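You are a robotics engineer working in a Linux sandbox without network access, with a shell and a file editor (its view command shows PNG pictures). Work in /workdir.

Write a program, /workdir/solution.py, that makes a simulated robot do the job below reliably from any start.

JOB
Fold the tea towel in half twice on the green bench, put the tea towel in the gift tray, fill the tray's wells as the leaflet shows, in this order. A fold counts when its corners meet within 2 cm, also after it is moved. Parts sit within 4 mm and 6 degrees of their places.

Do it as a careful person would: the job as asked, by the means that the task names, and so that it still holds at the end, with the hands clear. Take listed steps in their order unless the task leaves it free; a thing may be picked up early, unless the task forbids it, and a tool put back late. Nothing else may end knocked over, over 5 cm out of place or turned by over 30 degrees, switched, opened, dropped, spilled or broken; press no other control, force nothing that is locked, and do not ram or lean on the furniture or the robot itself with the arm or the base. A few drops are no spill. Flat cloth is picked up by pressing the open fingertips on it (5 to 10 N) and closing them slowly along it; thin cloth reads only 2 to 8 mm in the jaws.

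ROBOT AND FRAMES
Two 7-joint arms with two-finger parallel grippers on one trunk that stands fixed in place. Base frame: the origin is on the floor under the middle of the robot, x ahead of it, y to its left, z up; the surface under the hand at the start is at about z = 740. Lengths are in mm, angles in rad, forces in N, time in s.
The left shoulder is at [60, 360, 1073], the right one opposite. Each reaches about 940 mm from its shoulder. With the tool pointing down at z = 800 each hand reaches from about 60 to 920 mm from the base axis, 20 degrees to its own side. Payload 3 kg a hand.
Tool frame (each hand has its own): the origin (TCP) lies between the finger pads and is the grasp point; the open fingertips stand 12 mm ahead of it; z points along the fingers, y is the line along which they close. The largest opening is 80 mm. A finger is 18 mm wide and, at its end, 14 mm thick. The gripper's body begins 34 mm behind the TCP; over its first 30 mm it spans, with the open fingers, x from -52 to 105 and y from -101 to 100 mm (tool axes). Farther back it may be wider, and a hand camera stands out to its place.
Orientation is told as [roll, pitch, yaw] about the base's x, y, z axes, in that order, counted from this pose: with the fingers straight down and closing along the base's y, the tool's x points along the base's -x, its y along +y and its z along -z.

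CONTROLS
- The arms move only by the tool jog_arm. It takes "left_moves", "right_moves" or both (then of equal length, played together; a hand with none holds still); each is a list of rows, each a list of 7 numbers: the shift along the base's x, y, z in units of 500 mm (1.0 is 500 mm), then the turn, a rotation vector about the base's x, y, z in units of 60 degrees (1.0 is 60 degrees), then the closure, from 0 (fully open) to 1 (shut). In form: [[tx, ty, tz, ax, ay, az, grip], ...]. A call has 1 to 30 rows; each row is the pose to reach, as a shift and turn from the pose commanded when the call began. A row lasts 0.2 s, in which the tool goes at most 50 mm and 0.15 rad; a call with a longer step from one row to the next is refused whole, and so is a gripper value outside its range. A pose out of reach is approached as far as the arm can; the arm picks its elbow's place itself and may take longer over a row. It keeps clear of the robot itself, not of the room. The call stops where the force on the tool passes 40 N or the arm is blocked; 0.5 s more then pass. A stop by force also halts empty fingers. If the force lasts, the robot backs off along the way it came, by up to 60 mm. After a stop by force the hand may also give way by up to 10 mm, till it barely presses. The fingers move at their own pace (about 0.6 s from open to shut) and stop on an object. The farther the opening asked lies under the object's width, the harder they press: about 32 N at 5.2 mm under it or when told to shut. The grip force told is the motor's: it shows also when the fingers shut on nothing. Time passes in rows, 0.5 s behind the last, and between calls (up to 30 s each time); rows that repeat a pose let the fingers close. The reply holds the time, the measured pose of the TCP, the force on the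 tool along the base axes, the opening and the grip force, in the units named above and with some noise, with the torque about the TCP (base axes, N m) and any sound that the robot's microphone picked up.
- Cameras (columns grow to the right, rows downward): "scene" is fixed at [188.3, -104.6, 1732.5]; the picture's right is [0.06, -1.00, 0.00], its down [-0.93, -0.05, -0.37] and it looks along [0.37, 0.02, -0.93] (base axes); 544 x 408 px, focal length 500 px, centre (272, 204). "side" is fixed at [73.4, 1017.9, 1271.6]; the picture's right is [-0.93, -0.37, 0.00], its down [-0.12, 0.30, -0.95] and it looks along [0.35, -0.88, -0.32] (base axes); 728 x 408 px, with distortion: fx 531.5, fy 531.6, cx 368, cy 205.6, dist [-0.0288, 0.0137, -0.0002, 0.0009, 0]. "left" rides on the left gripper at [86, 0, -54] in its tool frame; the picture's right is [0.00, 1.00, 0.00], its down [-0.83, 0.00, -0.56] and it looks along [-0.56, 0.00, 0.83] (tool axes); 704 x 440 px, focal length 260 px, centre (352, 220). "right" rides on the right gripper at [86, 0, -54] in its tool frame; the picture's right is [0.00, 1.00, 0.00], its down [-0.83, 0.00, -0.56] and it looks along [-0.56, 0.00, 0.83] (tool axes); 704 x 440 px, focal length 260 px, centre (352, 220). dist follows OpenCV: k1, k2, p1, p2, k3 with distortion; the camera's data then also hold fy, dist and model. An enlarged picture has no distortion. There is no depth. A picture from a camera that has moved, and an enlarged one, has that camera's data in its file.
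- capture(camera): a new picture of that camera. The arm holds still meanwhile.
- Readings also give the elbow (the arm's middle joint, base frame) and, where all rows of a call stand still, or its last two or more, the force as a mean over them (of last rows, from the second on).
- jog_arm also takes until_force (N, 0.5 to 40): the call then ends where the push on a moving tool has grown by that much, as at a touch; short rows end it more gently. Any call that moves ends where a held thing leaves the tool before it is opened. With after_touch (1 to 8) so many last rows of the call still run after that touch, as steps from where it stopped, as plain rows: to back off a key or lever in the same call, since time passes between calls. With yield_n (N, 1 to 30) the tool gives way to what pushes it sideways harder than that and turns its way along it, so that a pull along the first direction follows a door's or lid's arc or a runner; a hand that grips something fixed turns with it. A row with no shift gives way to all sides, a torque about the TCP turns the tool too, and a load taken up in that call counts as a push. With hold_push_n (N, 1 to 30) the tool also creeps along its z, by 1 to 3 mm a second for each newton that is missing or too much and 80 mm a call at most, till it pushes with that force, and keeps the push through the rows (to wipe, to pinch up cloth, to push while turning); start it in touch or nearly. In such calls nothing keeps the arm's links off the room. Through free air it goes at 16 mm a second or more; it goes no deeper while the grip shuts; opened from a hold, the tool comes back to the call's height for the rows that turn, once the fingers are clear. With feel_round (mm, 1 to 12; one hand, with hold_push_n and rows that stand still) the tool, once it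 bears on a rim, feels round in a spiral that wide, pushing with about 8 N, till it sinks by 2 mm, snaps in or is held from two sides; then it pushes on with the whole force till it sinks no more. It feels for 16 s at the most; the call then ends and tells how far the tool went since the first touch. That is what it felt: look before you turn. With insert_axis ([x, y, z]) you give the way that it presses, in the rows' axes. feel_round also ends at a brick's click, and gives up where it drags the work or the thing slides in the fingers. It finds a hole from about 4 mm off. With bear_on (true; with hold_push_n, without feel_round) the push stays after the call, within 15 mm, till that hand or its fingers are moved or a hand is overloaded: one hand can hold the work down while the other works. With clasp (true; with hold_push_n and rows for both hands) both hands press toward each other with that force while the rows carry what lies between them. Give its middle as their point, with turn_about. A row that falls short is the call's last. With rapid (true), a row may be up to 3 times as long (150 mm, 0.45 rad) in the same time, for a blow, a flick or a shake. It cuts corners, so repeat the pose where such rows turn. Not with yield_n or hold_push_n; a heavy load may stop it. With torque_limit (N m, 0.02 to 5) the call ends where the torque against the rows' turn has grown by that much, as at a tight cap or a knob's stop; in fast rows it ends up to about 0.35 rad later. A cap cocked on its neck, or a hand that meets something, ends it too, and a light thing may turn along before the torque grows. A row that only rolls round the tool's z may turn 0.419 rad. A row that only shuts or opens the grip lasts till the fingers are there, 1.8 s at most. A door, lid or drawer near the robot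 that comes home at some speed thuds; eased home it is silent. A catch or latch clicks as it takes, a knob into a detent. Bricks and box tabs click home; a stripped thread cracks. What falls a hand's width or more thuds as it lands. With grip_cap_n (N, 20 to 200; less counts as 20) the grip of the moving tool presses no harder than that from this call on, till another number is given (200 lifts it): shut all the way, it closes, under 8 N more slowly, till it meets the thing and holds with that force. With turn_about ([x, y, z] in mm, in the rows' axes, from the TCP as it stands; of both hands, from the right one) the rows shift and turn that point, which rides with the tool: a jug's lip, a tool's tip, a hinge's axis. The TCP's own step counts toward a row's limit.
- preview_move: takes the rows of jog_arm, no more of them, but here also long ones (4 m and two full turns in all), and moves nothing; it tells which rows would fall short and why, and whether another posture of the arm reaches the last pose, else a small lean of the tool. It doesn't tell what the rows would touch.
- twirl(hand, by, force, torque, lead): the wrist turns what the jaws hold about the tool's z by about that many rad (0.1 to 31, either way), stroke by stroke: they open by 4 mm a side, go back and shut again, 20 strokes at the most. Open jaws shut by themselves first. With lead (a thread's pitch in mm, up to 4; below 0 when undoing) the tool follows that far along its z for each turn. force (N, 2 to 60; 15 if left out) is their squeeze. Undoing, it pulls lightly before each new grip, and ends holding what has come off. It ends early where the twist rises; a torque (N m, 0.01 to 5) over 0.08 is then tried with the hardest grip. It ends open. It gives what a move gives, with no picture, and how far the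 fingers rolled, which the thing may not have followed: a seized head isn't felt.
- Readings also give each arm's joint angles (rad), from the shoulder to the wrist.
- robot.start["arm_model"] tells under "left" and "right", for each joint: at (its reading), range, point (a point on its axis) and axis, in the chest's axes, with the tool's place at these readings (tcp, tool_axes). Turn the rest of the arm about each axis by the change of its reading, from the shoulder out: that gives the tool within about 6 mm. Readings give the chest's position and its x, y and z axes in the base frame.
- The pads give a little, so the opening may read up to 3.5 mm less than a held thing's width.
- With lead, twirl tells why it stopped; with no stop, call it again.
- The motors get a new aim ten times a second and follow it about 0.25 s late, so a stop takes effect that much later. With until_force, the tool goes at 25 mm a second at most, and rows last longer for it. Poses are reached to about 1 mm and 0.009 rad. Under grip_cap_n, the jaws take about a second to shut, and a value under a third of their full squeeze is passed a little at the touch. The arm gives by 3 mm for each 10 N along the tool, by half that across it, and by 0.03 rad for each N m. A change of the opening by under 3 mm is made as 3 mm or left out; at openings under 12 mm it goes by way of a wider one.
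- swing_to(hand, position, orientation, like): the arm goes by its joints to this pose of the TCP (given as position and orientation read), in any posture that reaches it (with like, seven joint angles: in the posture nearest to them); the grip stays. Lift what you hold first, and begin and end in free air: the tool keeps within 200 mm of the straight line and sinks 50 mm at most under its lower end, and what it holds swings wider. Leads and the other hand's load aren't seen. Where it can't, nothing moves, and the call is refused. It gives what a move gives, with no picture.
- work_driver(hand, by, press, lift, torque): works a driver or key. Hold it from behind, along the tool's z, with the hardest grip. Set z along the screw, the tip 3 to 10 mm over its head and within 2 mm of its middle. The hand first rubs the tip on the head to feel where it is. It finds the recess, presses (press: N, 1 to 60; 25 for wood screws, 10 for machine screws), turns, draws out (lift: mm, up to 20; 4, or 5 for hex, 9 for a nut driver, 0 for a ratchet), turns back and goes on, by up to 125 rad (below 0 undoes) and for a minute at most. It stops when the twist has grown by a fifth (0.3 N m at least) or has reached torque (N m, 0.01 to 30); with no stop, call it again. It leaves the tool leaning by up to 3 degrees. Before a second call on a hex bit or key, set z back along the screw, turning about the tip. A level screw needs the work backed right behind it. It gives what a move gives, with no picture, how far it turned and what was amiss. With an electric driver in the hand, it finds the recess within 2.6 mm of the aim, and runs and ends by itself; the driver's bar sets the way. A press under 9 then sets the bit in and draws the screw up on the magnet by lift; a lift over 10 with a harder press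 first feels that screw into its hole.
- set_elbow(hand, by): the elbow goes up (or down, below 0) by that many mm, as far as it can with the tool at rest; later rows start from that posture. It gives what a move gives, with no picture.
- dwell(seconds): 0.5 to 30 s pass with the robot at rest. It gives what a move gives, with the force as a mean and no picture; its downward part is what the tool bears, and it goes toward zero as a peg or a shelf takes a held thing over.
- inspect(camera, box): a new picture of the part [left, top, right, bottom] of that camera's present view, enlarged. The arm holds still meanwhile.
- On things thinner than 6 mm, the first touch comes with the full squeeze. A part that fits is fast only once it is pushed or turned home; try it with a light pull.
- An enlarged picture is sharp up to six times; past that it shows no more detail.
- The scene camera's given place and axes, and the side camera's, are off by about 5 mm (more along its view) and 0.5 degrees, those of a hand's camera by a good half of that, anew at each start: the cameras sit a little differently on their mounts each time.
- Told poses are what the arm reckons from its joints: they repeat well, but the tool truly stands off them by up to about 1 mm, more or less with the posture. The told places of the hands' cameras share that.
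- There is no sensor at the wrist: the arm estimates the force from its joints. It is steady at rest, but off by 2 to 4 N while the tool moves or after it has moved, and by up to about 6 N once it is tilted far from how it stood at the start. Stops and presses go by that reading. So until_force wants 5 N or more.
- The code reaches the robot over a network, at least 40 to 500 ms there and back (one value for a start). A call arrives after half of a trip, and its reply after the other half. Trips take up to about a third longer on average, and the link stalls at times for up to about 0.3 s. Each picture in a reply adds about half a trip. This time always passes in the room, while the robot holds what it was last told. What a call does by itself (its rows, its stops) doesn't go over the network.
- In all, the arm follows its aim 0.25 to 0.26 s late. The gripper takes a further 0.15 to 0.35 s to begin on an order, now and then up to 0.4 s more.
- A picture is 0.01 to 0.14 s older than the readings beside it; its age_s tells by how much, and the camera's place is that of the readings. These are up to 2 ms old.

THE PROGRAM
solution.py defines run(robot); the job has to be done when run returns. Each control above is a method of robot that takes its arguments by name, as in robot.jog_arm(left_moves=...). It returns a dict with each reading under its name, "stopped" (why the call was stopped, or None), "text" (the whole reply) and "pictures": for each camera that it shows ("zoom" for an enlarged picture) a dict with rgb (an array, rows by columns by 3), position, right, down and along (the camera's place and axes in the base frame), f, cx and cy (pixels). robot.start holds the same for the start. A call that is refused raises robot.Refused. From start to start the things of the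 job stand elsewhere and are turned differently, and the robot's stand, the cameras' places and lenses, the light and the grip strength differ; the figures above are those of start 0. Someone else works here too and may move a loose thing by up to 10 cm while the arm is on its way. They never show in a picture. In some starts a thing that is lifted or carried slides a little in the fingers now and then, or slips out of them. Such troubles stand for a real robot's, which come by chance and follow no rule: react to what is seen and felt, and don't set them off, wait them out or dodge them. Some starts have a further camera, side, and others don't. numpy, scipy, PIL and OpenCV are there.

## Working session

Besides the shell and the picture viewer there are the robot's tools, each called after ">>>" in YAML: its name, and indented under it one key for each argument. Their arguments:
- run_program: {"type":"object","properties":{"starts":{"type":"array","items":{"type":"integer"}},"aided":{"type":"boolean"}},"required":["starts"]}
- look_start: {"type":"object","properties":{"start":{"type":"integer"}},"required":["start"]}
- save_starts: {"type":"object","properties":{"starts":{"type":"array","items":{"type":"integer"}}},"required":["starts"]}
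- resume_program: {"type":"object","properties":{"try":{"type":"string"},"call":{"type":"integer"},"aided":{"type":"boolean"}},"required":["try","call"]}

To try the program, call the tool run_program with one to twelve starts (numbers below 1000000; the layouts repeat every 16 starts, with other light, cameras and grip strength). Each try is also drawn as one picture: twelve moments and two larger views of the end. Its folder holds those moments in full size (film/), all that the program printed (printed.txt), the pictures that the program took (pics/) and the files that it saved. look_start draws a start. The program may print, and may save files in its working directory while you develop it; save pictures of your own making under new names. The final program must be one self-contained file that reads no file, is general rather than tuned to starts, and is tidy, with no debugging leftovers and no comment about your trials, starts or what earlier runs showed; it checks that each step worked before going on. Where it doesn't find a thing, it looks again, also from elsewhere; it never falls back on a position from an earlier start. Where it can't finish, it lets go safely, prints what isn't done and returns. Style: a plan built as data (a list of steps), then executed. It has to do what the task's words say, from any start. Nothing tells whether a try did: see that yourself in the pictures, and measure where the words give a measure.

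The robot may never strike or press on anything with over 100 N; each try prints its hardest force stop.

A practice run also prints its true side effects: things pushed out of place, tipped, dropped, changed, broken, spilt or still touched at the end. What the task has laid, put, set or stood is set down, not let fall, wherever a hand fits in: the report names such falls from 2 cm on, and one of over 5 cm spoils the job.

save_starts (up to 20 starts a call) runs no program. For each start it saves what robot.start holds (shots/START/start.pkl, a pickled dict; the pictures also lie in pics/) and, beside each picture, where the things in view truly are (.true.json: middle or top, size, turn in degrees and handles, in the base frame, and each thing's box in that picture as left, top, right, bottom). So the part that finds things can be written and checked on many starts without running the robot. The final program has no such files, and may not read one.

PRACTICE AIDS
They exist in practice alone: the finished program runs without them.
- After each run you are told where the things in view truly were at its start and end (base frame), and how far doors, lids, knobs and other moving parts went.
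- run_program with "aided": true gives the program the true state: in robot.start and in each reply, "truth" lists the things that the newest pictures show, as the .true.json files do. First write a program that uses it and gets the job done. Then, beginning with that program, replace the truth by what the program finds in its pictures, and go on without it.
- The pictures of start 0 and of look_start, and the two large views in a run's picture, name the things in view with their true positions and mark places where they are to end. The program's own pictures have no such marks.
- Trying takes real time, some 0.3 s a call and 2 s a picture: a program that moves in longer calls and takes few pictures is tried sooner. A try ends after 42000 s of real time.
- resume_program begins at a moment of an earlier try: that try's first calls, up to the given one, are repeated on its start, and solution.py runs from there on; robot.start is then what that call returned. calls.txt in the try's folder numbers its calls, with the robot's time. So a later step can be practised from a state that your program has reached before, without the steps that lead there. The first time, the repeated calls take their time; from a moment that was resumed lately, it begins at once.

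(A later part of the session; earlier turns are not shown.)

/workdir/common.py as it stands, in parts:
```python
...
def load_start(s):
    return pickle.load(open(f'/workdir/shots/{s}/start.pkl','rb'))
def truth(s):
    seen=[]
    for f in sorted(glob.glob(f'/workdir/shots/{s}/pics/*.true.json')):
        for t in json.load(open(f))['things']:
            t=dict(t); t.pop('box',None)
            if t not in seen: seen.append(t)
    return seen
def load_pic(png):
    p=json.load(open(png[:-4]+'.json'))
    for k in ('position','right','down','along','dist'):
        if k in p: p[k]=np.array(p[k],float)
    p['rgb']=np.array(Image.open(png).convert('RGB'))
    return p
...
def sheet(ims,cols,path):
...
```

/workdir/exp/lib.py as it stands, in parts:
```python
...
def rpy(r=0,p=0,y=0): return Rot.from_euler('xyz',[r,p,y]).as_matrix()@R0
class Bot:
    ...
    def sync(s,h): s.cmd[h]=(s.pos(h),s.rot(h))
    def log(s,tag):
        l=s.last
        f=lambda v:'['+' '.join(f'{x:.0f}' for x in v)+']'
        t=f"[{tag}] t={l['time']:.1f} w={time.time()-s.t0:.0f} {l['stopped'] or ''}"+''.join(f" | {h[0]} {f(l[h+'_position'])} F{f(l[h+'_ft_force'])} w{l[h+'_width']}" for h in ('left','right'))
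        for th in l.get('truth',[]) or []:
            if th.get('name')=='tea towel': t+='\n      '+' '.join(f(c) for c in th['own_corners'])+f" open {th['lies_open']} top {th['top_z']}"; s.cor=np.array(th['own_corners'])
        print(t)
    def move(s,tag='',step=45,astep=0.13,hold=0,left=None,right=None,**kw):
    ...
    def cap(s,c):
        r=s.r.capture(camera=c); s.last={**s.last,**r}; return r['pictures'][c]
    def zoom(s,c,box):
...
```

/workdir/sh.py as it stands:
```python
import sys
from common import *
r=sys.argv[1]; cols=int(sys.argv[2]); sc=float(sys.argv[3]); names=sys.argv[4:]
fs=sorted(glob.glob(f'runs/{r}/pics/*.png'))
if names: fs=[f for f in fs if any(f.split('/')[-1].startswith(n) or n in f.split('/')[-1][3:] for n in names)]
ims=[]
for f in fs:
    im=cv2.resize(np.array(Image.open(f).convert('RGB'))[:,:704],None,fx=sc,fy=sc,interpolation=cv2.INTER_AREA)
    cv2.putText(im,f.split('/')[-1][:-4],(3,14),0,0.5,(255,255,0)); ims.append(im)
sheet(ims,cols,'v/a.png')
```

>>> resume_program:
  try: "012_start0"
  call: 90
  aided: true

```text
start 0: the program ran to its end; ended at 212 s after 16 calls; force stops 0; side effects: none; picture: runs/015_start0/film.png
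truly, at the start (base frame, mm): tea towel middle [498.0, 166.0, 758.0], its own corners [[425.0, 119.0, 741.0], [477.0, 52.0, 741.0], [505.0, 241.0, 741.0], [437.0, 270.0, 742.0]], 26% lying open; green bench top [695.0, -50.0, 740.0], turned 90.0 degrees; gift tray top [500.0, -293.0, 744.0], turned 90.0 degrees; copper cup middle [760.0, -293.0, 770.0], turned -135.0 degrees; copper cup middle [707.0, -95.0, 770.0], turned 84.0 degrees; tea tin middle [729.0, -210.0, 775.0], turned -135.0 degrees; pocket flask middle [740.0, -418.0, 820.0], turned -178.0 degrees; gift tray middle [500.0, -330.0, 757.0], turned -90.0 degrees
truly, at the end (base frame, mm): tea towel middle [495.0, 120.0, 747.0], its own corners [[624.0, 164.0, 746.0], [576.0, 177.0, 741.0], [601.0, 192.0, 756.0], [597.0, 180.0, 759.0]], 26% lying open; green bench top [695.0, -50.0, 740.0], turned 90.0 degrees; copper cup middle [760.0, -293.0, 770.0], turned -135.0 degrees; copper cup middle [707.0, -95.0, 770.0], turned 84.0 degrees; tea tin middle [729.0, -210.0, 775.0], turned -135.0 degrees; pocket flask middle [740.0, -418.0, 820.0], turned -178.0 degrees
[start] t=181.3 w=0  | l [500 399 1050] F[0 -3 -0] w55.7 | r [450 80 1050] F[0 -0 1] w56.4
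      [326 167 741] [356 178 760] [781 203 744] [777 198 744] open 0.51 top 773.0
[over] t=184.7 w=2  | l [500 400 1050] F[1 -2 -0] w55.7 | r [561 106 790] F[1 -0 1] w72.4
      [326 167 741] [356 178 760] [781 203 744] [777 198 744] open 0.51 top 773.0
[near] t=185.7 w=4  | l [500 400 1050] F[1 -2 -0] w55.7 | r [561 106 757] F[0 -1 1] w72.4
      [326 167 741] [356 178 760] [781 203 744] [777 198 744] open 0.51 top 773.0
[pinch] t=198.2 w=54  | l [500 400 1050] F[1 -2 -0] w55.7 | r [561 107 753] F[1 1 6] w5.2
      [345 167 741] [375 178 760] [755 200 744] [751 195 744] open 0.45 top 774.0
    gaps {'01': 37, '02': 411, '03': 407, '12': 381, '13': 377, '23': 6}
[lift] t=202.0 w=77  | l [500 400 1050] F[1 -2 -1] w55.7 | r [700 106 999] F[-0 0 0] w3.6
      [710 163 757] [680 175 787] [717 183 791] [716 173 792] open 0.06 top 1007.0
    gaps {'01': 44, '02': 40, '03': 37, '12': 38, '13': 36, '23': 10}
[lay] t=205.6 w=100  | l [500 399 1050] F[1 -2 -1] w55.7 | r [399 106 769] F[1 -0 2] w3.6
      [623 164 746] [576 177 741] [600 193 755] [597 181 758] open 0.25 top 781.0
    gaps {'01': 49, '02': 38, '03': 33, '12': 32, '13': 27, '23': 13}
[open] t=207.1 w=109  | l [500 400 1050] F[1 -2 -1] w55.7 | r [399 106 769] F[1 -0 2] w39.6
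      [624 164 746] [576 177 741] [601 192 756] [597 180 759] open 0.26 top 777.0
[up] t=209.0 w=113  | l [500 399 1050] F[1 -1 -1] w55.7 | r [339 106 849] F[0 -0 1] w39.6
      [624 164 746] [576 177 741] [601 192 756] [597 180 759] open 0.26 top 777.0
    gaps {'01': 50, '02': 38, '03': 34, '12': 33, '13': 28, '23': 13}
[look] t=212.2 w=115  | l [500 399 1050] F[1 -2 -1] w55.7 | r [479 106 949] F[0 0 0] w79.7
      [624 164 746] [576 177 741] [601 192 756] [597 180 759] open 0.26 top 777.0
```

```bash
cd /workdir && ls runs/015_start0/pics | tail -9; python sh.py 015_start0 3 0.7
```

```text
134_side.png
135_scene.json
135_scene.png
136_right.json
136_right.png
140_right.json
140_right.png
141_side.json
141_side.png
```

View /workdir/v/a.png

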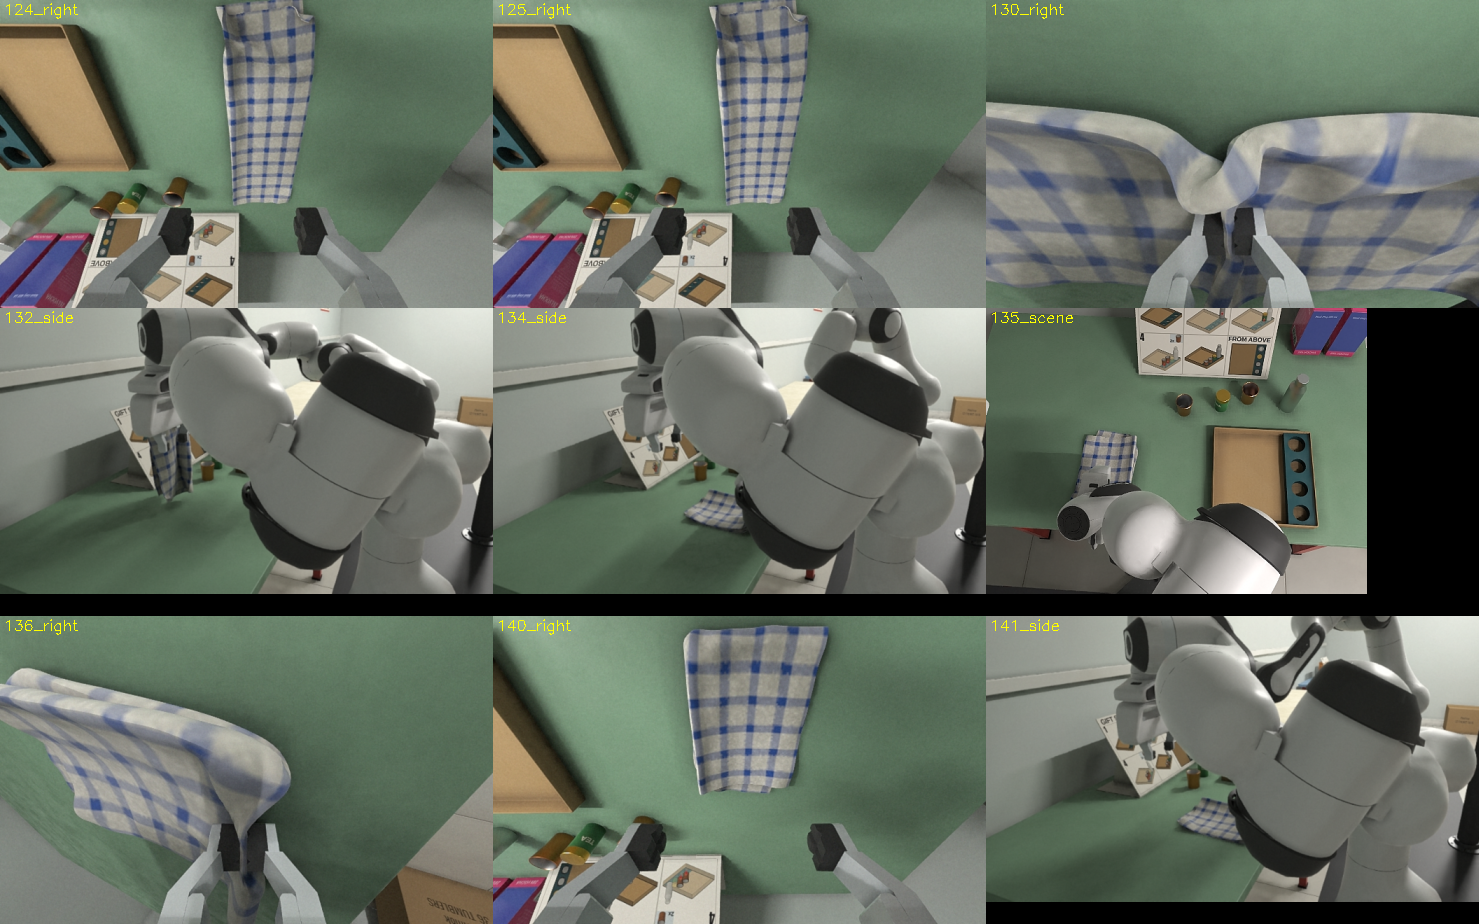

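```bash
cd /workdir && ls runs/009_start0/pics | grep png | tr '\n' ' '; cat exp/e8.py exp/e7.py; cat runs/009_start0/printed.txt | cut -c1-150 | tail -50
```

```text
087_zoom.png 090_zoom.png 092_zoom.png 096_zoom.png 102_right.png 104_right.png 108_zoom.png def test(b,h,k,a,w,ins,zrel):
    A=b.cor[k][:2].copy(); d=np.array([math.cos(a),math.sin(a)])
    yaw=wrap(a-math.pi/2); R=rpy(0,0,yaw)
    pinch2(b,{h:(A+d*ins,R,w)})
    b.cap(h)
    via(b,'fold',[{h:([*(A+d*60),805],)},{h:([*(A+d*130),815],)},{h:([*(A+d*210),780],)},{h:([*(A+d*220),zrel],)}])
    b.cap(h)
    b.move('open',**{h:(None,None,0.5)})
    b.move('up',**{h:([*(A+d*220),820],)})
    close_look(b,h,A+d*220,yaw)
    print('    expect',A+d*220,'dir',d,'along',(b.cor[k][:2]-A-d*220)@d)
def run(robot):
    b=Bot(robot); b.log('start')
    test(b,'right',0,math.radians(51),40,26,764)
    b.move('away',right=([400,-250,1000],rpy()))
    b.move('go',left=([700,350,900],rpy()))
    test(b,'left',2,math.radians(231),44,22,768)
    test(b,'left',3,math.radians(141),34,21,764)
def close_look(b,h,P,yaw):
    d=np.array([math.cos(yaw),math.sin(yaw)])
    b.move('peek',**{h:([*(np.array(P[:2])-d*30),810],rpy(0,0,yaw),0.0)}); b.zoom(h,[232,110,472,260])
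def run(robot):
    b=Bot(robot); b.log('start')
    close_look(b,'left',b.cor[2],-1.0)
    close_look(b,'left',b.cor[2],0.5)
    close_look(b,'left',b.cor[1],-0.8)
    b.move('away',left=([450,400,1000],rpy()))
    close_look(b,'right',b.cor[0],0.8)
    A=b.cor[0][:2]; a=math.radians(51); d=np.array([math.cos(a),math.sin(a)])
    R=rpy(0,0,a-math.pi/2)
    pinch2(b,{'right':(A+d*24,R,24)})
    b.cap('right')
    via(b,'fold',[dict(right=([*(A+d*60),810],)),dict(right=([*(A+d*140),820],)),dict(right=([*(A+d*240),770],)),dict(right=([*(A+d*250),760],))])
    b.cap('right')
    b.move('open',right=(None,None,0.6))
    b.move('up',right=([*(A+d*260),820],))
    close_look(b,'right',b.cor[0],a-math.pi/2)
[start] t=118.7 w=0  | l [420 171 1150] F[1 1 -1] w47.9 | r [400 -249 1100] F[0 0 1] w47.9
      [339 13 747] [363 316 757] [742 369 741] [784 56 741] open 0.94 top 758.0
[peek] t=122.4 w=4  | l [725 393 810] F[-1 0 0] w79.9 | r [400 -249 1100] F[1 0 1] w47.9
      [339 13 747] [363 316 757] [742 369 741] [784 56 741] open 0.94 top 758.0
[peek] t=125.5 w=7  | l [715 353 810] F[0 -1 -1] w79.9 | r [400 -249 1100] F[1 0 1] w47.9
      [339 13 747] [363 316 757] [742 369 741] [784 56 741] open 0.94 top 758.0
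[peek] t=129.2 w=11  | l [341 337 810] F[-0 -0 -1] w79.9 | r [400 -249 1100] F[1 0 0] w47.9
      [339 13 747] [363 316 757] [742 369 741] [784 56 741] open 0.94 top 758.0
[away] t=132.1 w=14  | l [450 399 1000] F[-0 -1 -0] w79.9 | r [400 -249 1100] F[1 0 0] w47.9
      [339 13 747] [363 316 757] [742 369 741] [784 56 741] open 0.94 top 758.0
[peek] t=135.2 w=17  | l [450 399 1000] F[-1 -1 0] w79.9 | r [319 -9 811] F[1 1 1] w79.9
      [339 13 747] [363 316 757] [742 369 741] [784 56 741] open 0.94 top 758.0
[over] t=138.3 w=19  | l [450 399 1000] F[-1 -1 -0] w79.9 | r [354 31 791] F[2 -1 -0] w23.9
      [339 13 747] [363 316 757] [742 369 741] [784 56 741] open 0.94 top 758.0
[near] t=139.2 w=21  | l [449 399 999] F[-1 -1 -0] w79.9 | r [354 31 758] F[1 0 1] w23.9
      [337 13 741] [363 316 757] [742 369 741] [784 56 741] open 0.94 top 758.0
[pinch] t=146.8 w=45  | l [449 399 1000] F[-1 -1 -0] w79.9 | r [355 31 753] F[0 -1 7] w1.7
      [345 22 740] [340 308 758] [741 364 741] [778 51 741] open 0.95 top 758.0
[fold] t=149.7 w=50  | l [449 399 1000] F[-1 -1 -0] w79.9 | r [496 207 759] F[-0 -1 1] w0.0
      [337 10 744] [339 308 758] [741 364 741] [778 51 741] open 0.96 top 758.0
[open] t=150.9 w=52  | l [449 399 999] F[-1 -1 -0] w79.9 | r [496 207 759] F[-0 -0 1] w32.1
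      [337 10 744] [339 308 758] [741 364 741] [778 51 741] open 0.96 top 758.0
[up] t=151.9 w=54  | l [449 399 999] F[-1 -0 -0] w79.9 | r [502 214 819] F[0 0 1] w32.1
      [337 10 744] [339 308 758] [741 364 741] [778 51 741] open 0.96 top 758.0
[peek] t=153.7 w=55  | l [449 399 999] F[-1 -1 -0] w79.9 | r [313 28 809] F[0 0 2] w79.9
      [337 10 744] [339 308 758] [741 364 741] [778 51 741] open 0.96 top 758.0
```

```bash
cd /workdir && for f in e3 e4 e5; do echo "### $f"; cat exp/$f.py; done
```

```text
### e3
def run(robot):
    b=Bot(robot); b.log('start')
    C=b.cor[3]
    pinch(b,{'right':(C[:2]+[0,22],rpy(0,0,0))},w=44)
    b.cap('right')
    b.move('lift',left=([400,560,1050],),right=([400,80,1050],),hold=4)
    b.move('stretch',left=([400,570,1050],),right=([400,65,1050],),hold=4)
    b.cap('side'); b.cap('scene')
    b.move('touch',left=([370,570,990],),right=([370,65,990],))
    b.move('lay',left=([660,570,780],),right=([660,65,780],),step=30)
    b.cap('side'); b.cap('scene')
    b.move('open',right=(None,None,0.5))
    b.move('up',right=([660,55,900],))
    b.move('look',right=([480,140,1100],rpy(0,0,math.pi/2)))
    b.cap('right')
    k=0 if b.cor[0,1]<b.cor[2,1] else 2
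    P=b.cor[k]
    pinch(b,{'right':(P[:2]+[22,0],rpy(0,0,math.pi/2))},w=44)
    b.cap('right')
    L=420 if k==2 else 295
    b.move('lift',left=([600,130+L-20,1150],),right=([600,130,1150],rpy(0,0,math.pi/2)),hold=4)
    b.move('stretch',left=([620,130+L-10,1150],rpy(0,0,math.pi/2)),right=([620,130,1150],),hold=4)
    b.cap('side'); b.cap('scene')
    drop=1150-b.cor[:,2].min()
    b.move('touch',left=([700,130+L-10,740+drop],),right=([700,130,740+drop],))
    b.move('lay',left=([370,130+L-10,760],),right=([370,130,760],),step=30)
    b.move('open',right=(None,None,0.6),left=(None,None,0.6))
    b.move('up',left=([370,130+L,860],),right=([370,120,860],))
    b.move('look',left=([400,330,1150],rpy()),right=([400,-250,1100],rpy()))
    b.cap('left'); b.cap('scene')
    b.zoom('left',[200,0,500,190])
### e4
def run(robot):
    b=Bot(robot); b.log('start')
    P=b.cor[0]; a=math.radians(-8.5); d=np.array([math.cos(a),math.sin(a)])
    pinch(b,{'right':(P[:2]+d*20,rpy(0,-0.55,a+math.pi/2))},w=50,n=4)
    b.cap('right')
    b.move('lift',left=([620,500,900],),right=([400,330,900],))
    b.move('lift',left=([700,420,1200],rpy(0,-0.4,0)),right=([700,140,1200],rpy(0,-0.55,0.6)),hold=4)
    b.cap('side')
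    drop=1200-b.cor[:,2].min()
    b.move('touch',left=([770,420,740+drop],),right=([740,140,740+drop],))
    b.move('lay',left=([350,420,765],rpy()),right=([350,140,765],rpy(0,0,0.6)),step=30)
    b.cap('left'); b.cap('right')
    b.move('open',right=(None,None,0.6),left=(None,None,0.6))
    b.move('up',left=([350,420,860],),right=([350,140,860],))
    b.move('look',left=([450,280,1150],rpy()),right=([400,-250,1100],rpy()))
    b.cap('left'); b.cap('scene')
    b.zoom('left',[200,0,500,190])
### e5
def peek(b,h,P,yaw=0):
    d=np.array([math.cos(yaw),math.sin(yaw)])
    b.move('peek',**{h:([*(np.array(P[:2])+d*15),830],rpy(0,0,yaw),0.0)}); b.cap(h)
def run(robot):
    b=Bot(robot); b.log('start')
    peek(b,'left',[350,436]); peek(b,'left',b.cor[2])
    for P,yaw,w,n,push in (([550,330],0,40,4,7),([450,300],0,64,4,7),([650,300],1.57,30,1,7),([560,448],0,50,4,7)):
        pinch(b,{'left':(P,rpy(0,0,yaw))},w=w,n=n,push=push); b.cap('left')
        b.move('lift',left=([*P,790],))
        b.move('down',left=([*P,757],))
        b.move('open',left=(None,None,grip_of(w)))
        peek(b,'left',P,yaw)
```

```bash
cd /workdir && python sh.py 009_start0 3 0.7
```

```text
(no output)
```

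View /workdir/v/a.png

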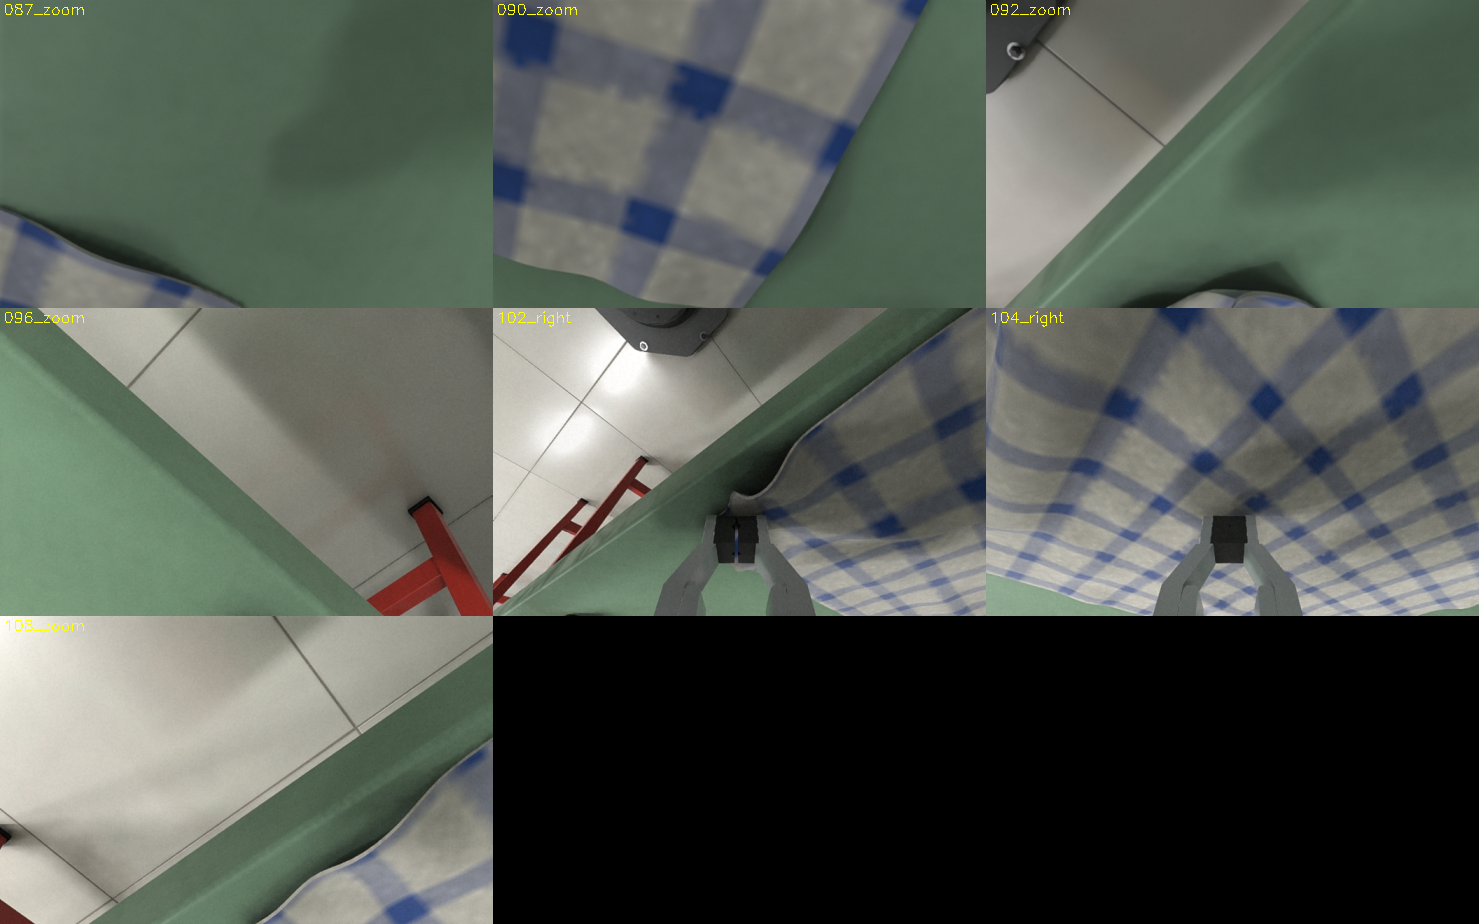

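```bash
cd /workdir && cat > exp/e14.py <<'EOF'
def look_at(b,h,P,yaw,z=830,back=0):
    d=np.array([math.cos(yaw),math.sin(yaw)])
    b.move('peek',**{h:([*(np.array(P[:2])+d*back),z],rpy(0,0,yaw),0.0)}); b.cap(h)
def run(robot):
    b=Bot(robot); b.log('start')
    b.move('away',right=([400,-250,1000],rpy()))
    P=b.cor[1].copy()
    look_at(b,'left',P,-0.8,800,20)
    look_at(b,'left',P,0.6,800,20)
    look_at(b,'left',P,-2.2,800,20)
    d=np.array([-0.707,0.707])
    R=rpy(0,0,math.pi/4)
    c=P[:2]-d*35
    b.move('over',left=([*c,800],R,1.0))
    b.move('near',left=([*c,757],R,1.0))
    rows=[[0,0,0,0,0,0,1.0]]*4+[[0,0,0,0,0,0,0.5],[0,0,0,0,0,0,0.0]]
    b.last=robot.jog_arm(left_moves=rows,hold_push_n=5); b.sync('left'); b.grip['left']=0.0; b.log('spread')
    b.cap('left')
    b.move('up',left=([*c,800],))
    look_at(b,'left',P,-0.8,800,20)
EOF
cat exp/lib.py exp/e14.py > solution.py
```

```text
(no output)
```

>>> resume_program:
  try: "009_start0"
  call: 79
  aided: true

```text
start 0: the program ran to its end; ended at 179 s after 14 calls; force stops 0; side effects: none; picture: runs/016_start0/film.png
truly, at the start (base frame, mm): tea towel middle [498.0, 166.0, 758.0], its own corners [[425.0, 119.0, 741.0], [477.0, 52.0, 741.0], [505.0, 241.0, 741.0], [437.0, 270.0, 742.0]], 26% lying open; green bench top [695.0, -50.0, 740.0], turned 90.0 degrees; gift tray top [500.0, -293.0, 744.0], turned 90.0 degrees; copper cup middle [760.0, -293.0, 770.0], turned -135.0 degrees; copper cup middle [707.0, -95.0, 770.0], turned 84.0 degrees; tea tin middle [729.0, -210.0, 775.0], turned -135.0 degrees; pocket flask middle [740.0, -418.0, 820.0], turned -178.0 degrees; gift tray middle [500.0, -330.0, 757.0], turned -90.0 degrees
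truly, at the end (base frame, mm): tea towel middle [541.0, 184.0, 742.0], its own corners [[336.0, 10.0, 744.0], [332.0, 322.0, 757.0], [741.0, 364.0, 741.0], [778.0, 51.0, 741.0]], 95% lying open; green bench top [695.0, -50.0, 740.0], turned 90.0 degrees; gift tray top [500.0, -293.0, 744.0], turned 90.0 degrees; copper cup middle [760.0, -293.0, 770.0], turned -135.0 degrees; copper cup middle [707.0, -95.0, 770.0], turned 84.0 degrees; tea tin middle [729.0, -210.0, 775.0], turned -135.0 degrees; pocket flask middle [740.0, -418.0, 820.0], turned -178.0 degrees; gift tray middle [500.0, -330.0, 757.0], turned -90.0 degrees
[start] t=153.7 w=0  | l [449 399 999] F[-1 -1 -0] w79.9 | r [313 28 810] F[0 0 2] w79.9
      [337 10 744] [339 308 758] [741 364 741] [778 51 741] open 0.96 top 758.0
[away] t=156.2 w=3  | l [449 399 1000] F[-0 -1 -1] w79.9 | r [400 -250 1000] F[-0 -1 0] w79.9
      [337 10 744] [339 308 758] [741 364 741] [778 51 741] open 0.96 top 758.0
[peek] t=158.3 w=5  | l [353 294 800] F[1 -0 -2] w79.9 | r [400 -250 1000] F[0 -1 0] w79.9
      [337 10 744] [339 308 758] [741 364 741] [778 51 741] open 0.96 top 758.0
[peek] t=161.2 w=9  | l [356 319 800] F[0 -1 -2] w79.9 | r [400 -250 1000] F[-0 -1 0] w79.9
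      [337 10 744] [339 308 758] [741 364 741] [778 51 741] open 0.96 top 758.0
[peek] t=166.3 w=14  | l [328 292 800] F[-0 -0 -2] w79.9 | r [400 -250 1000] F[0 -1 1] w79.9
      [337 10 744] [339 308 758] [741 364 741] [778 51 741] open 0.96 top 758.0
[over] t=171.6 w=23  | l [364 283 801] F[0 0 -1] w0.0 | r [400 -250 1000] F[1 -1 1] w79.9
      [337 10 744] [339 308 758] [741 364 741] [778 51 741] open 0.96 top 758.0
[near] t=172.3 w=25  | l [364 283 757] F[0 -1 -0] w0.0 | r [400 -250 1000] F[1 -1 1] w79.9
      [337 10 744] [339 308 758] [741 364 741] [778 51 741] open 0.96 top 758.0
[spread] t=174.7 w=35  | l [364 283 754] F[2 -0 5] w79.7 | r [400 -250 1000] F[1 -1 0] w79.9
      [336 10 744] [327 324 740] [741 364 741] [778 51 741] open 0.94 top 770.0
[up] t=175.8 w=39  | l [363 283 798] F[-0 0 -1] w79.8 | r [400 -250 1000] F[1 -0 0] w79.9
      [336 10 744] [332 322 757] [741 364 741] [778 51 741] open 0.95 top 759.0
[peek] t=178.9 w=43  | l [353 294 798] F[0 -1 -1] w79.8 | r [400 -250 1000] F[1 -0 0] w79.9
      [336 10 744] [332 322 757] [741 364 741] [778 51 741] open 0.95 top 759.0
```

```bash
cd /workdir && python sh.py 016_start0 2 1
```

```text
(no output)
```

View /workdir/v/a.png

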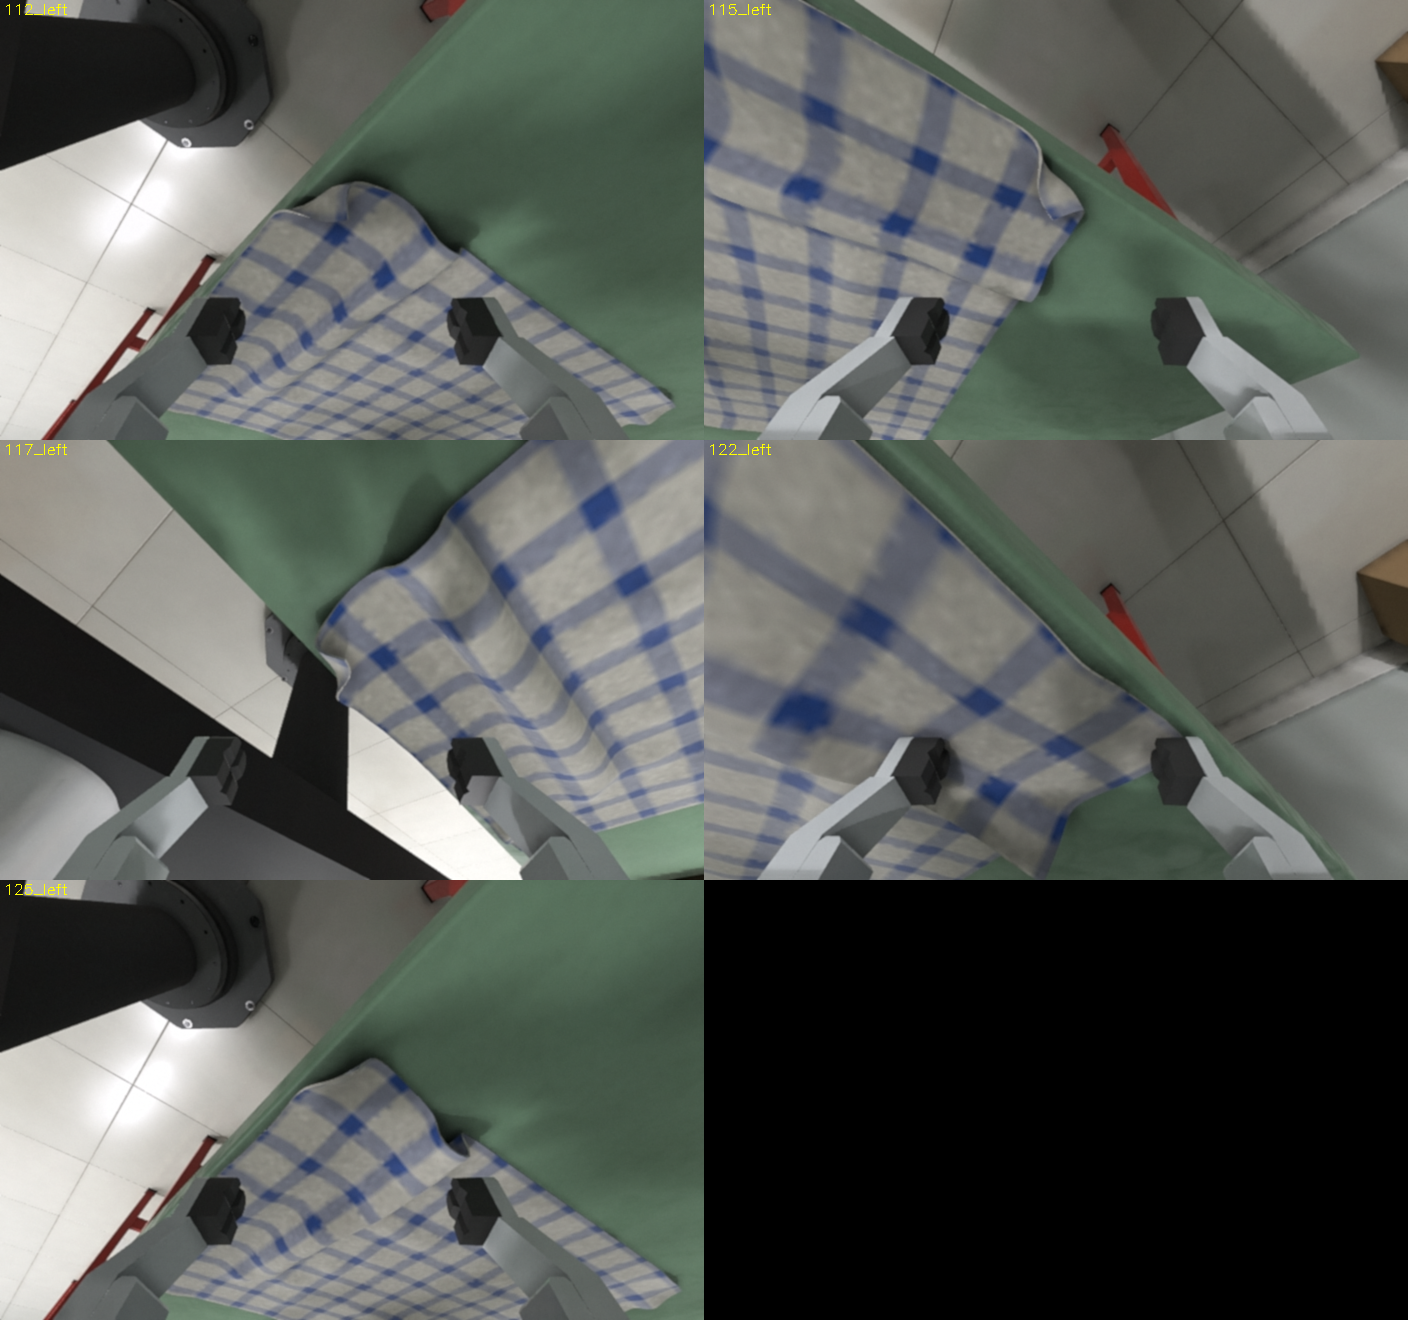

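```bash
cd /workdir && python - <<'EOF'
from common import *
for s in range(16):
    T=truth(s)
    b=[t for t in T if t['name']=='green bench'][0]
    top=b.get('top') or b.get('middle'); edge=top[0]-365; by=top[1]
    out=f"{s:2d} edge {edge:.0f} by {by:.0f} "
    for t in T:
        if t['name'] in('copper cup','tea tin','pocket flask','tea towel'):
            m=t['middle']; out+=f" | {t['name'].split()[1][:5]} {m[0]-edge:.0f},{m[1]-by:.0f}"
    print(out)
print(truth(0))
EOF
```

```text
Traceback (most recent call last):
  File "<stdin>", line 9, in <module>
KeyError: 'middle'
```

```bash
cd /workdir && python - <<'EOF'
from common import *
ims=[]
for s in range(16):
    d=load_start(s); p=d['pictures']['scene']
    im=cv2.resize(p['rgb'],(400,300),interpolation=cv2.INTER_AREA); cv2.putText(im,str(s),(3,20),0,0.7,(255,255,0),2); ims.append(im)
    print(s,np.round(d['left_position']),np.round(d['right_position']),np.round(d['left_orientation'],2),np.round(d['right_orientation'],2),np.round(p['position']),round(p['f']),list(d['pictures']),np.round(d['chest position']))
sheet(ims,4,'v/a.png')
EOF
```

```text
0 [ 518.  113. 1082.] [ 476. -348. 1076.] [0. 0. 0.] [ 0.  0. -0.] [ 188. -105. 1732.] 500 ['scene', 'right', 'left', 'side'] [  -0.    0. 1073.]
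1 [533. 266. 988.] [ 566. -307. 1037.] [0. 0. 0.] [0. 0. 0.] [ 379.  -18. 1801.] 350 ['scene', 'right', 'left', 'side'] [  -0.    0. 1073.]
2 [576. 299. 999.] [ 558. -198. 1007.] [0. 0. 0.] [ 0. -0.  0.] [ 497.  210. 1800.] 529 ['scene', 'right', 'left', 'side'] [  -0.    0. 1073.]
3 [ 479.   81. 1018.] [ 591. -278. 1071.] [0. 0. 0.] [0. 0. 0.] [ 485.  263. 1769.] 335 ['scene', 'right', 'left', 'side'] [  -0.   -0. 1073.]
4 [ 613.  305. 1018.] [ 607. -262. 1010.] [0. 0. 0.] [0. 0. 0.] [ 200.  158. 1765.] 395 ['scene', 'right', 'left', 'side'] [  -0.    0. 1073.]
5 [ 547.  189. 1040.] [ 570. -216. 1059.] [0. 0. 0.] [ 0.  0. -0.] [ 436.  216. 1800.] 364 ['scene', 'right', 'left', 'side'] [  -0.   -0. 1073.]
6 [536. 112. 995.] [ 522. -324.  997.] [0. 0. 0.] [ 0. -0.  0.] [ 451. -135. 1827.] 538 ['scene', 'right', 'left', 'side'] [   0.   -0. 1073.]
7 [ 592.  277. 1010.] [ 621. -289.  996.] [ 0. -0.  0.] [0. 0. 0.] [ 538.   20. 1836.] 343 ['scene', 'right', 'left', 'side'] [   0.    0. 1073.]
8 [ 607.  163. 1000.] [ 476. -303. 1042.] [-0. -0.  0.] [ 0. -0. -0.] [ 455. -137. 1811.] 494 ['scene', 'right', 'left', 'side'] [   0.   -0. 1073.]
9 [508. 119. 994.] [ 505. -441. 1046.] [0. 0. 0.] [0. 0. 0.] [ 464.  109. 1804.] 343 ['scene', 'right', 'left', 'side'] [   0.    0. 1073.]
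10 [445. 261. 994.] [ 623. -123. 1001.] [0. 0. 0.] [ 0. -0.  0.] [ 596.  204. 1804.] 386 ['scene', 'right', 'left', 'side'] [  -0.   -0. 1073.]
11 [ 624.  184. 1049.] [ 602. -313. 1038.] [ 0. -0.  0.] [0. 0. 0.] [ 305.  -14. 1786.] 487 ['scene', 'right', 'left', 'side'] [   0.    0. 1073.]
12 [ 580.  140. 1072.] [ 610. -263. 1070.] [0. 0. 0.] [ 0. -0.  0.] [ 244.   29. 1792.] 387 ['scene', 'right', 'left', 'side'] [  -0.    0. 1073.]
13 [ 588.  201. 1067.] [ 596. -328. 1016.] [0. 0. 0.] [0. 0. 0.] [ 390.   28. 1802.] 382 ['scene', 'right', 'left', 'side'] [  -0.   -0. 1073.]
14 [ 572.  285. 1019.] [ 600. -282. 1077.] [0. 0. 0.] [ 0. -0.  0.] [ 242.  244. 2108.] 560 ['scene', 'right', 'left', 'side'] [   0.   -0. 1073.]
15 [ 588.  192. 1003.] [ 535. -211. 1078.] [0. 0. 0.] [ 0. -0.  0.] [ 270.  143. 1784.] 363 ['scene', 'right', 'left', 'side'] [  -0.   -0. 1073.]
```

View /workdir/v/a.png

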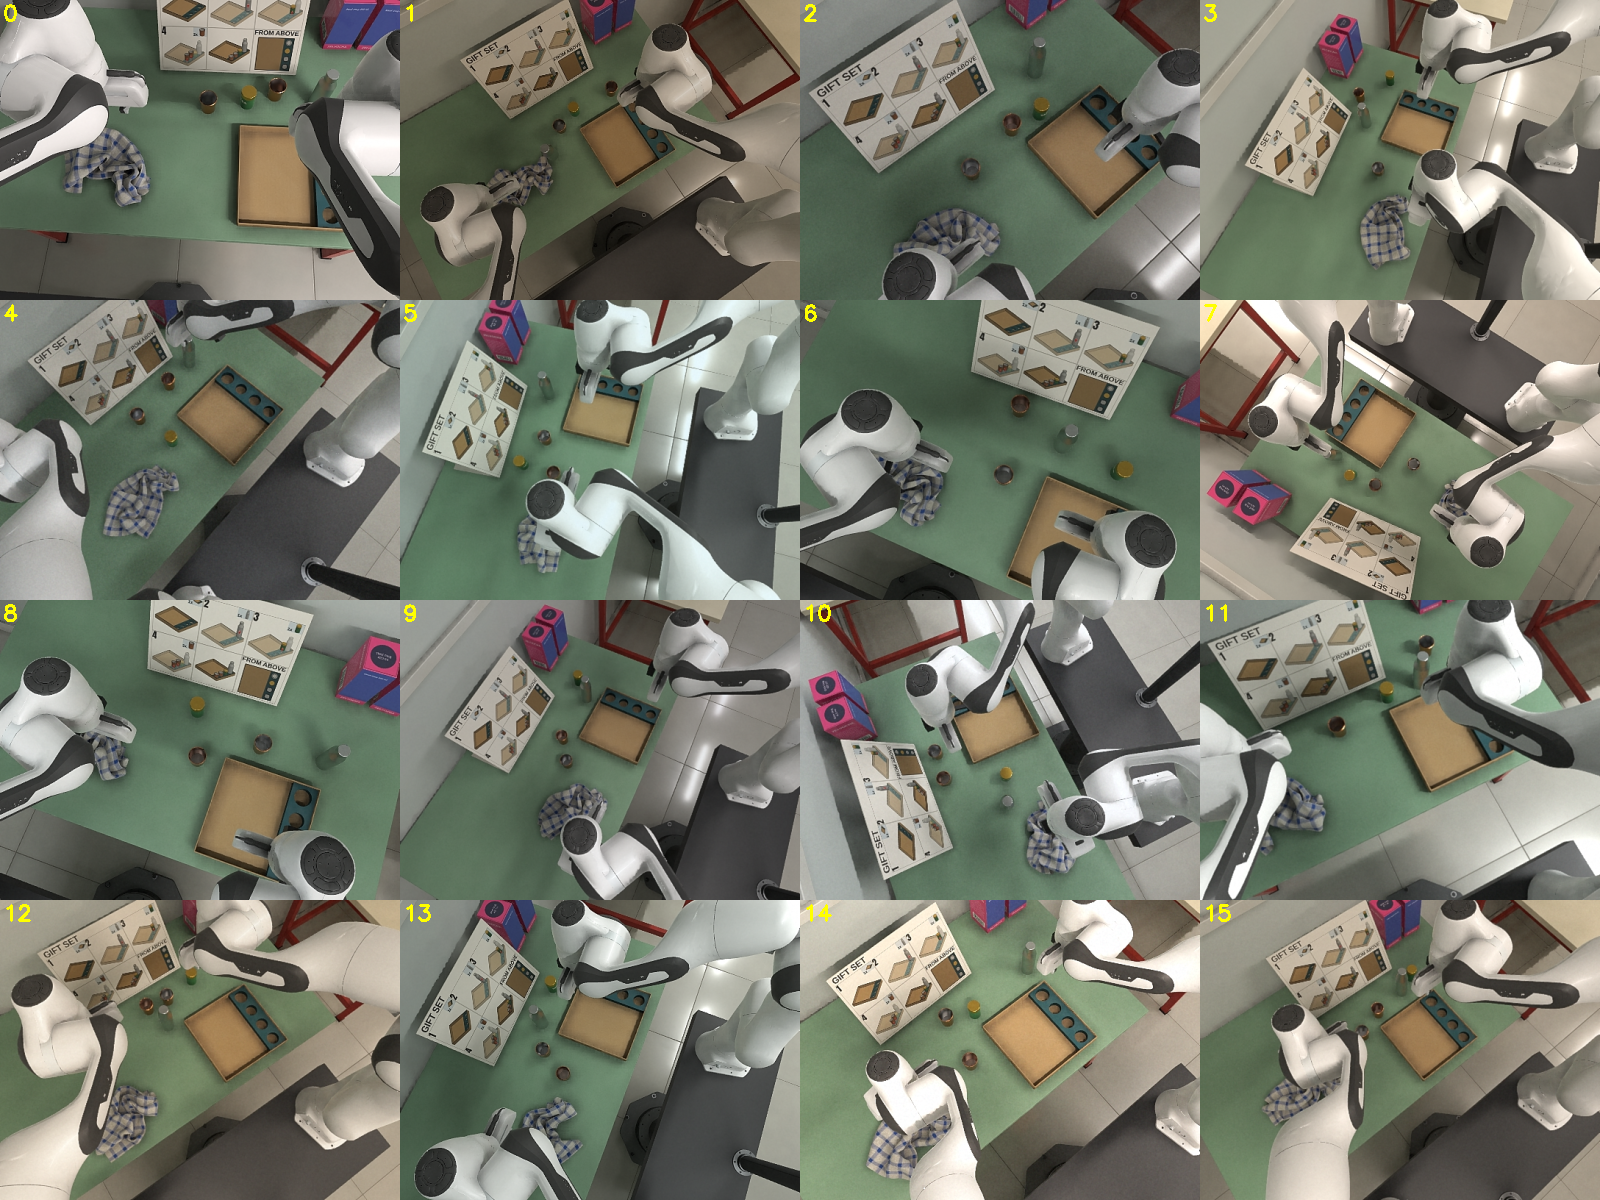

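```bash
cd /workdir && python - <<'EOF'
from common import *
print(truth(0))
for s in range(16):
    T=truth(s)
    b=[t for t in T if t['name']=='green bench'][0]
    g=lambda t:[v for k,v in t.items() if k.startswith('middle') or k.startswith('top') and isinstance(v,list)][0]
    top=g(b); edge=top[0]-365; by=top[1]
    out=f"{s:2d} edge {edge:.0f} by {by:4.0f} "
    for t in sorted(T,key=lambda t:-g(t)[1]):
        if t['name'] in('copper cup','tea tin','pocket flask','tea towel'):
            m=g(t); out+=f" | {t['name'].split()[1][:5]} {m[0]-edge:.0f},{m[1]-by:.0f}"
    print(out)
EOF
```

```text
[{'name': 'tea towel', 'centre': [498.0, 166.0, 758.0], 'corners': [[408.0, 75.0, 741.0], [550.0, 91.0, 752.0], [565.0, 313.0, 741.0], [429.0, 286.0, 742.0]], 'top_z': 803.0, 'own_corners': [[425.0, 119.0, 741.0], [477.0, 52.0, 741.0], [505.0, 241.0, 741.0], [437.0, 270.0, 742.0]], 'lies_open': 0.26}, {'name': 'green bench', 'top': [695.0, -50.0, 740.0], 'size': [1280.0, 730.0], 'yaw': 90.0}, {'name': 'gift tray', 'top': [500.0, -293.0, 744.0], 'size': [202.0, 270.0], 'yaw': 90.0}, {'name': 'copper cup', 'centre': [760.0, -293.0, 770.0], 'size': [51.0, 51.0, 60.0], 'yaw': -135.0, 'tilt': 0, 'foot_top_z': [740.0, 800.0]}, {'name': 'copper cup', 'centre': [707.0, -95.0, 770.0], 'size': [51.0, 51.0, 60.0], 'yaw': 84.0, 'tilt': 0, 'foot_top_z': [740.0, 800.0]}, {'name': 'tea tin', 'centre': [729.0, -210.0, 775.0], 'size': [43.0, 43.0, 70.0], 'yaw': -135.0, 'tilt': 0, 'foot_top_z': [740.0, 810.0]}, {'name': 'pocket flask', 'centre': [740.0, -418.0, 820.0], 'size': [49.0, 49.0, 160.0], 'yaw': -178.0, 'tilt': 0, 'foot_top_z': [740.0, 900.0]}, {'name': 'gift tray', 'centre': [500.0, -330.0, 757.0], 'size': [285.0, 280.0, 35.0], 'yaw': -90.0, 'tilt': 0, 'foot_top_z': [740.0, 775.0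]}]Traceback (most recent call last):
  File "<stdin>", line 9, in <module>
  File "<stdin>", line 9, in <lambda>
  File "<stdin>", line 6, in <lambda>
IndexError: list index out of range
```

```bash
cd /workdir && python - <<'EOF'
from common import *
for s in range(16):
    T=truth(s)
    b=[t for t in T if t['name']=='green bench'][0]
    g=lambda t:t.get('centre') or t.get('top')
    top=g(b); edge=top[0]-365; by=top[1]
    out=f"{s:2d} edge {edge:.0f} by {by:4.0f} "
    for t in sorted(T,key=lambda t:-g(t)[1]):
        if t['name'] in('copper cup','tea tin','pocket flask','tea towel'):
            m=g(t); out+=f" | {t['name'].split()[1][:5]} {m[0]-edge:.0f},{m[1]-by:.0f}"
    print(out)
EOF
```

```text
 0 edge 330 by  -50  | towel 168,216 | cup 377,-45 | tin 399,-160 | cup 430,-243 | flask 410,-368
 1 edge 330 by   50  | towel 252,177 | flask 283,11 | cup 361,-75 | tin 392,-162 | cup 386,-339
 2 edge 430 by   50  | towel 236,198 | cup 347,35 | cup 376,-136 | tin 361,-232 | flask 477,-316
 3 edge 430 by    0  | towel 140,185 | cup 264,-3 | flask 411,-196 | cup 496,-311 | tin 397,-456
 4 edge 230 by   50  | towel 193,156 | cup 408,-38 | tin 258,-57 | cup 425,-214 | flask 436,-340
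 5 edge 380 by    0  | towel 250,260 | cup 288,50 | tin 426,41 | cup 368,-81 | flask 422,-286
 6 edge 330 by  -50  | towel 159,206 | cup 461,3 | cup 265,-31 | flask 413,-146 | tin 399,-315
 7 edge 280 by  100  | towel 271,245 | cup 219,-32 | cup 376,-119 | tin 400,-227 | flask 367,-330
 8 edge 380 by    0  | towel 209,253 | tin 425,-10 | cup 281,-60 | cup 378,-225 | flask 398,-418
 9 edge 430 by -100  | towel 188,142 | cup 303,-13 | cup 373,-102 | flask 375,-339 | tin 453,-405
10 edge 280 by  100  | towel 162,211 | flask 261,52 | tin 218,-45 | cup 430,-124 | cup 423,-232
11 edge 430 by  -50  | towel 176,275 | cup 327,26 | tin 367,-157 | flask 368,-275 | cup 466,-345
12 edge 280 by    0  | towel 134,227 | cup 436,-53 | flask 339,-82 | cup 428,-138 | tin 450,-265
13 edge 330 by  -50  | towel 205,214 | cup 228,-2 | cup 334,-57 | flask 391,-159 | tin 413,-313
14 edge 380 by  100  | towel 157,259 | cup 235,-27 | cup 414,-61 | tin 376,-154 | flask 394,-417
15 edge 330 by  100  | towel 276,240 | cup 332,-66 | cup 374,-174 | flask 395,-318 | tin 425,-394
```

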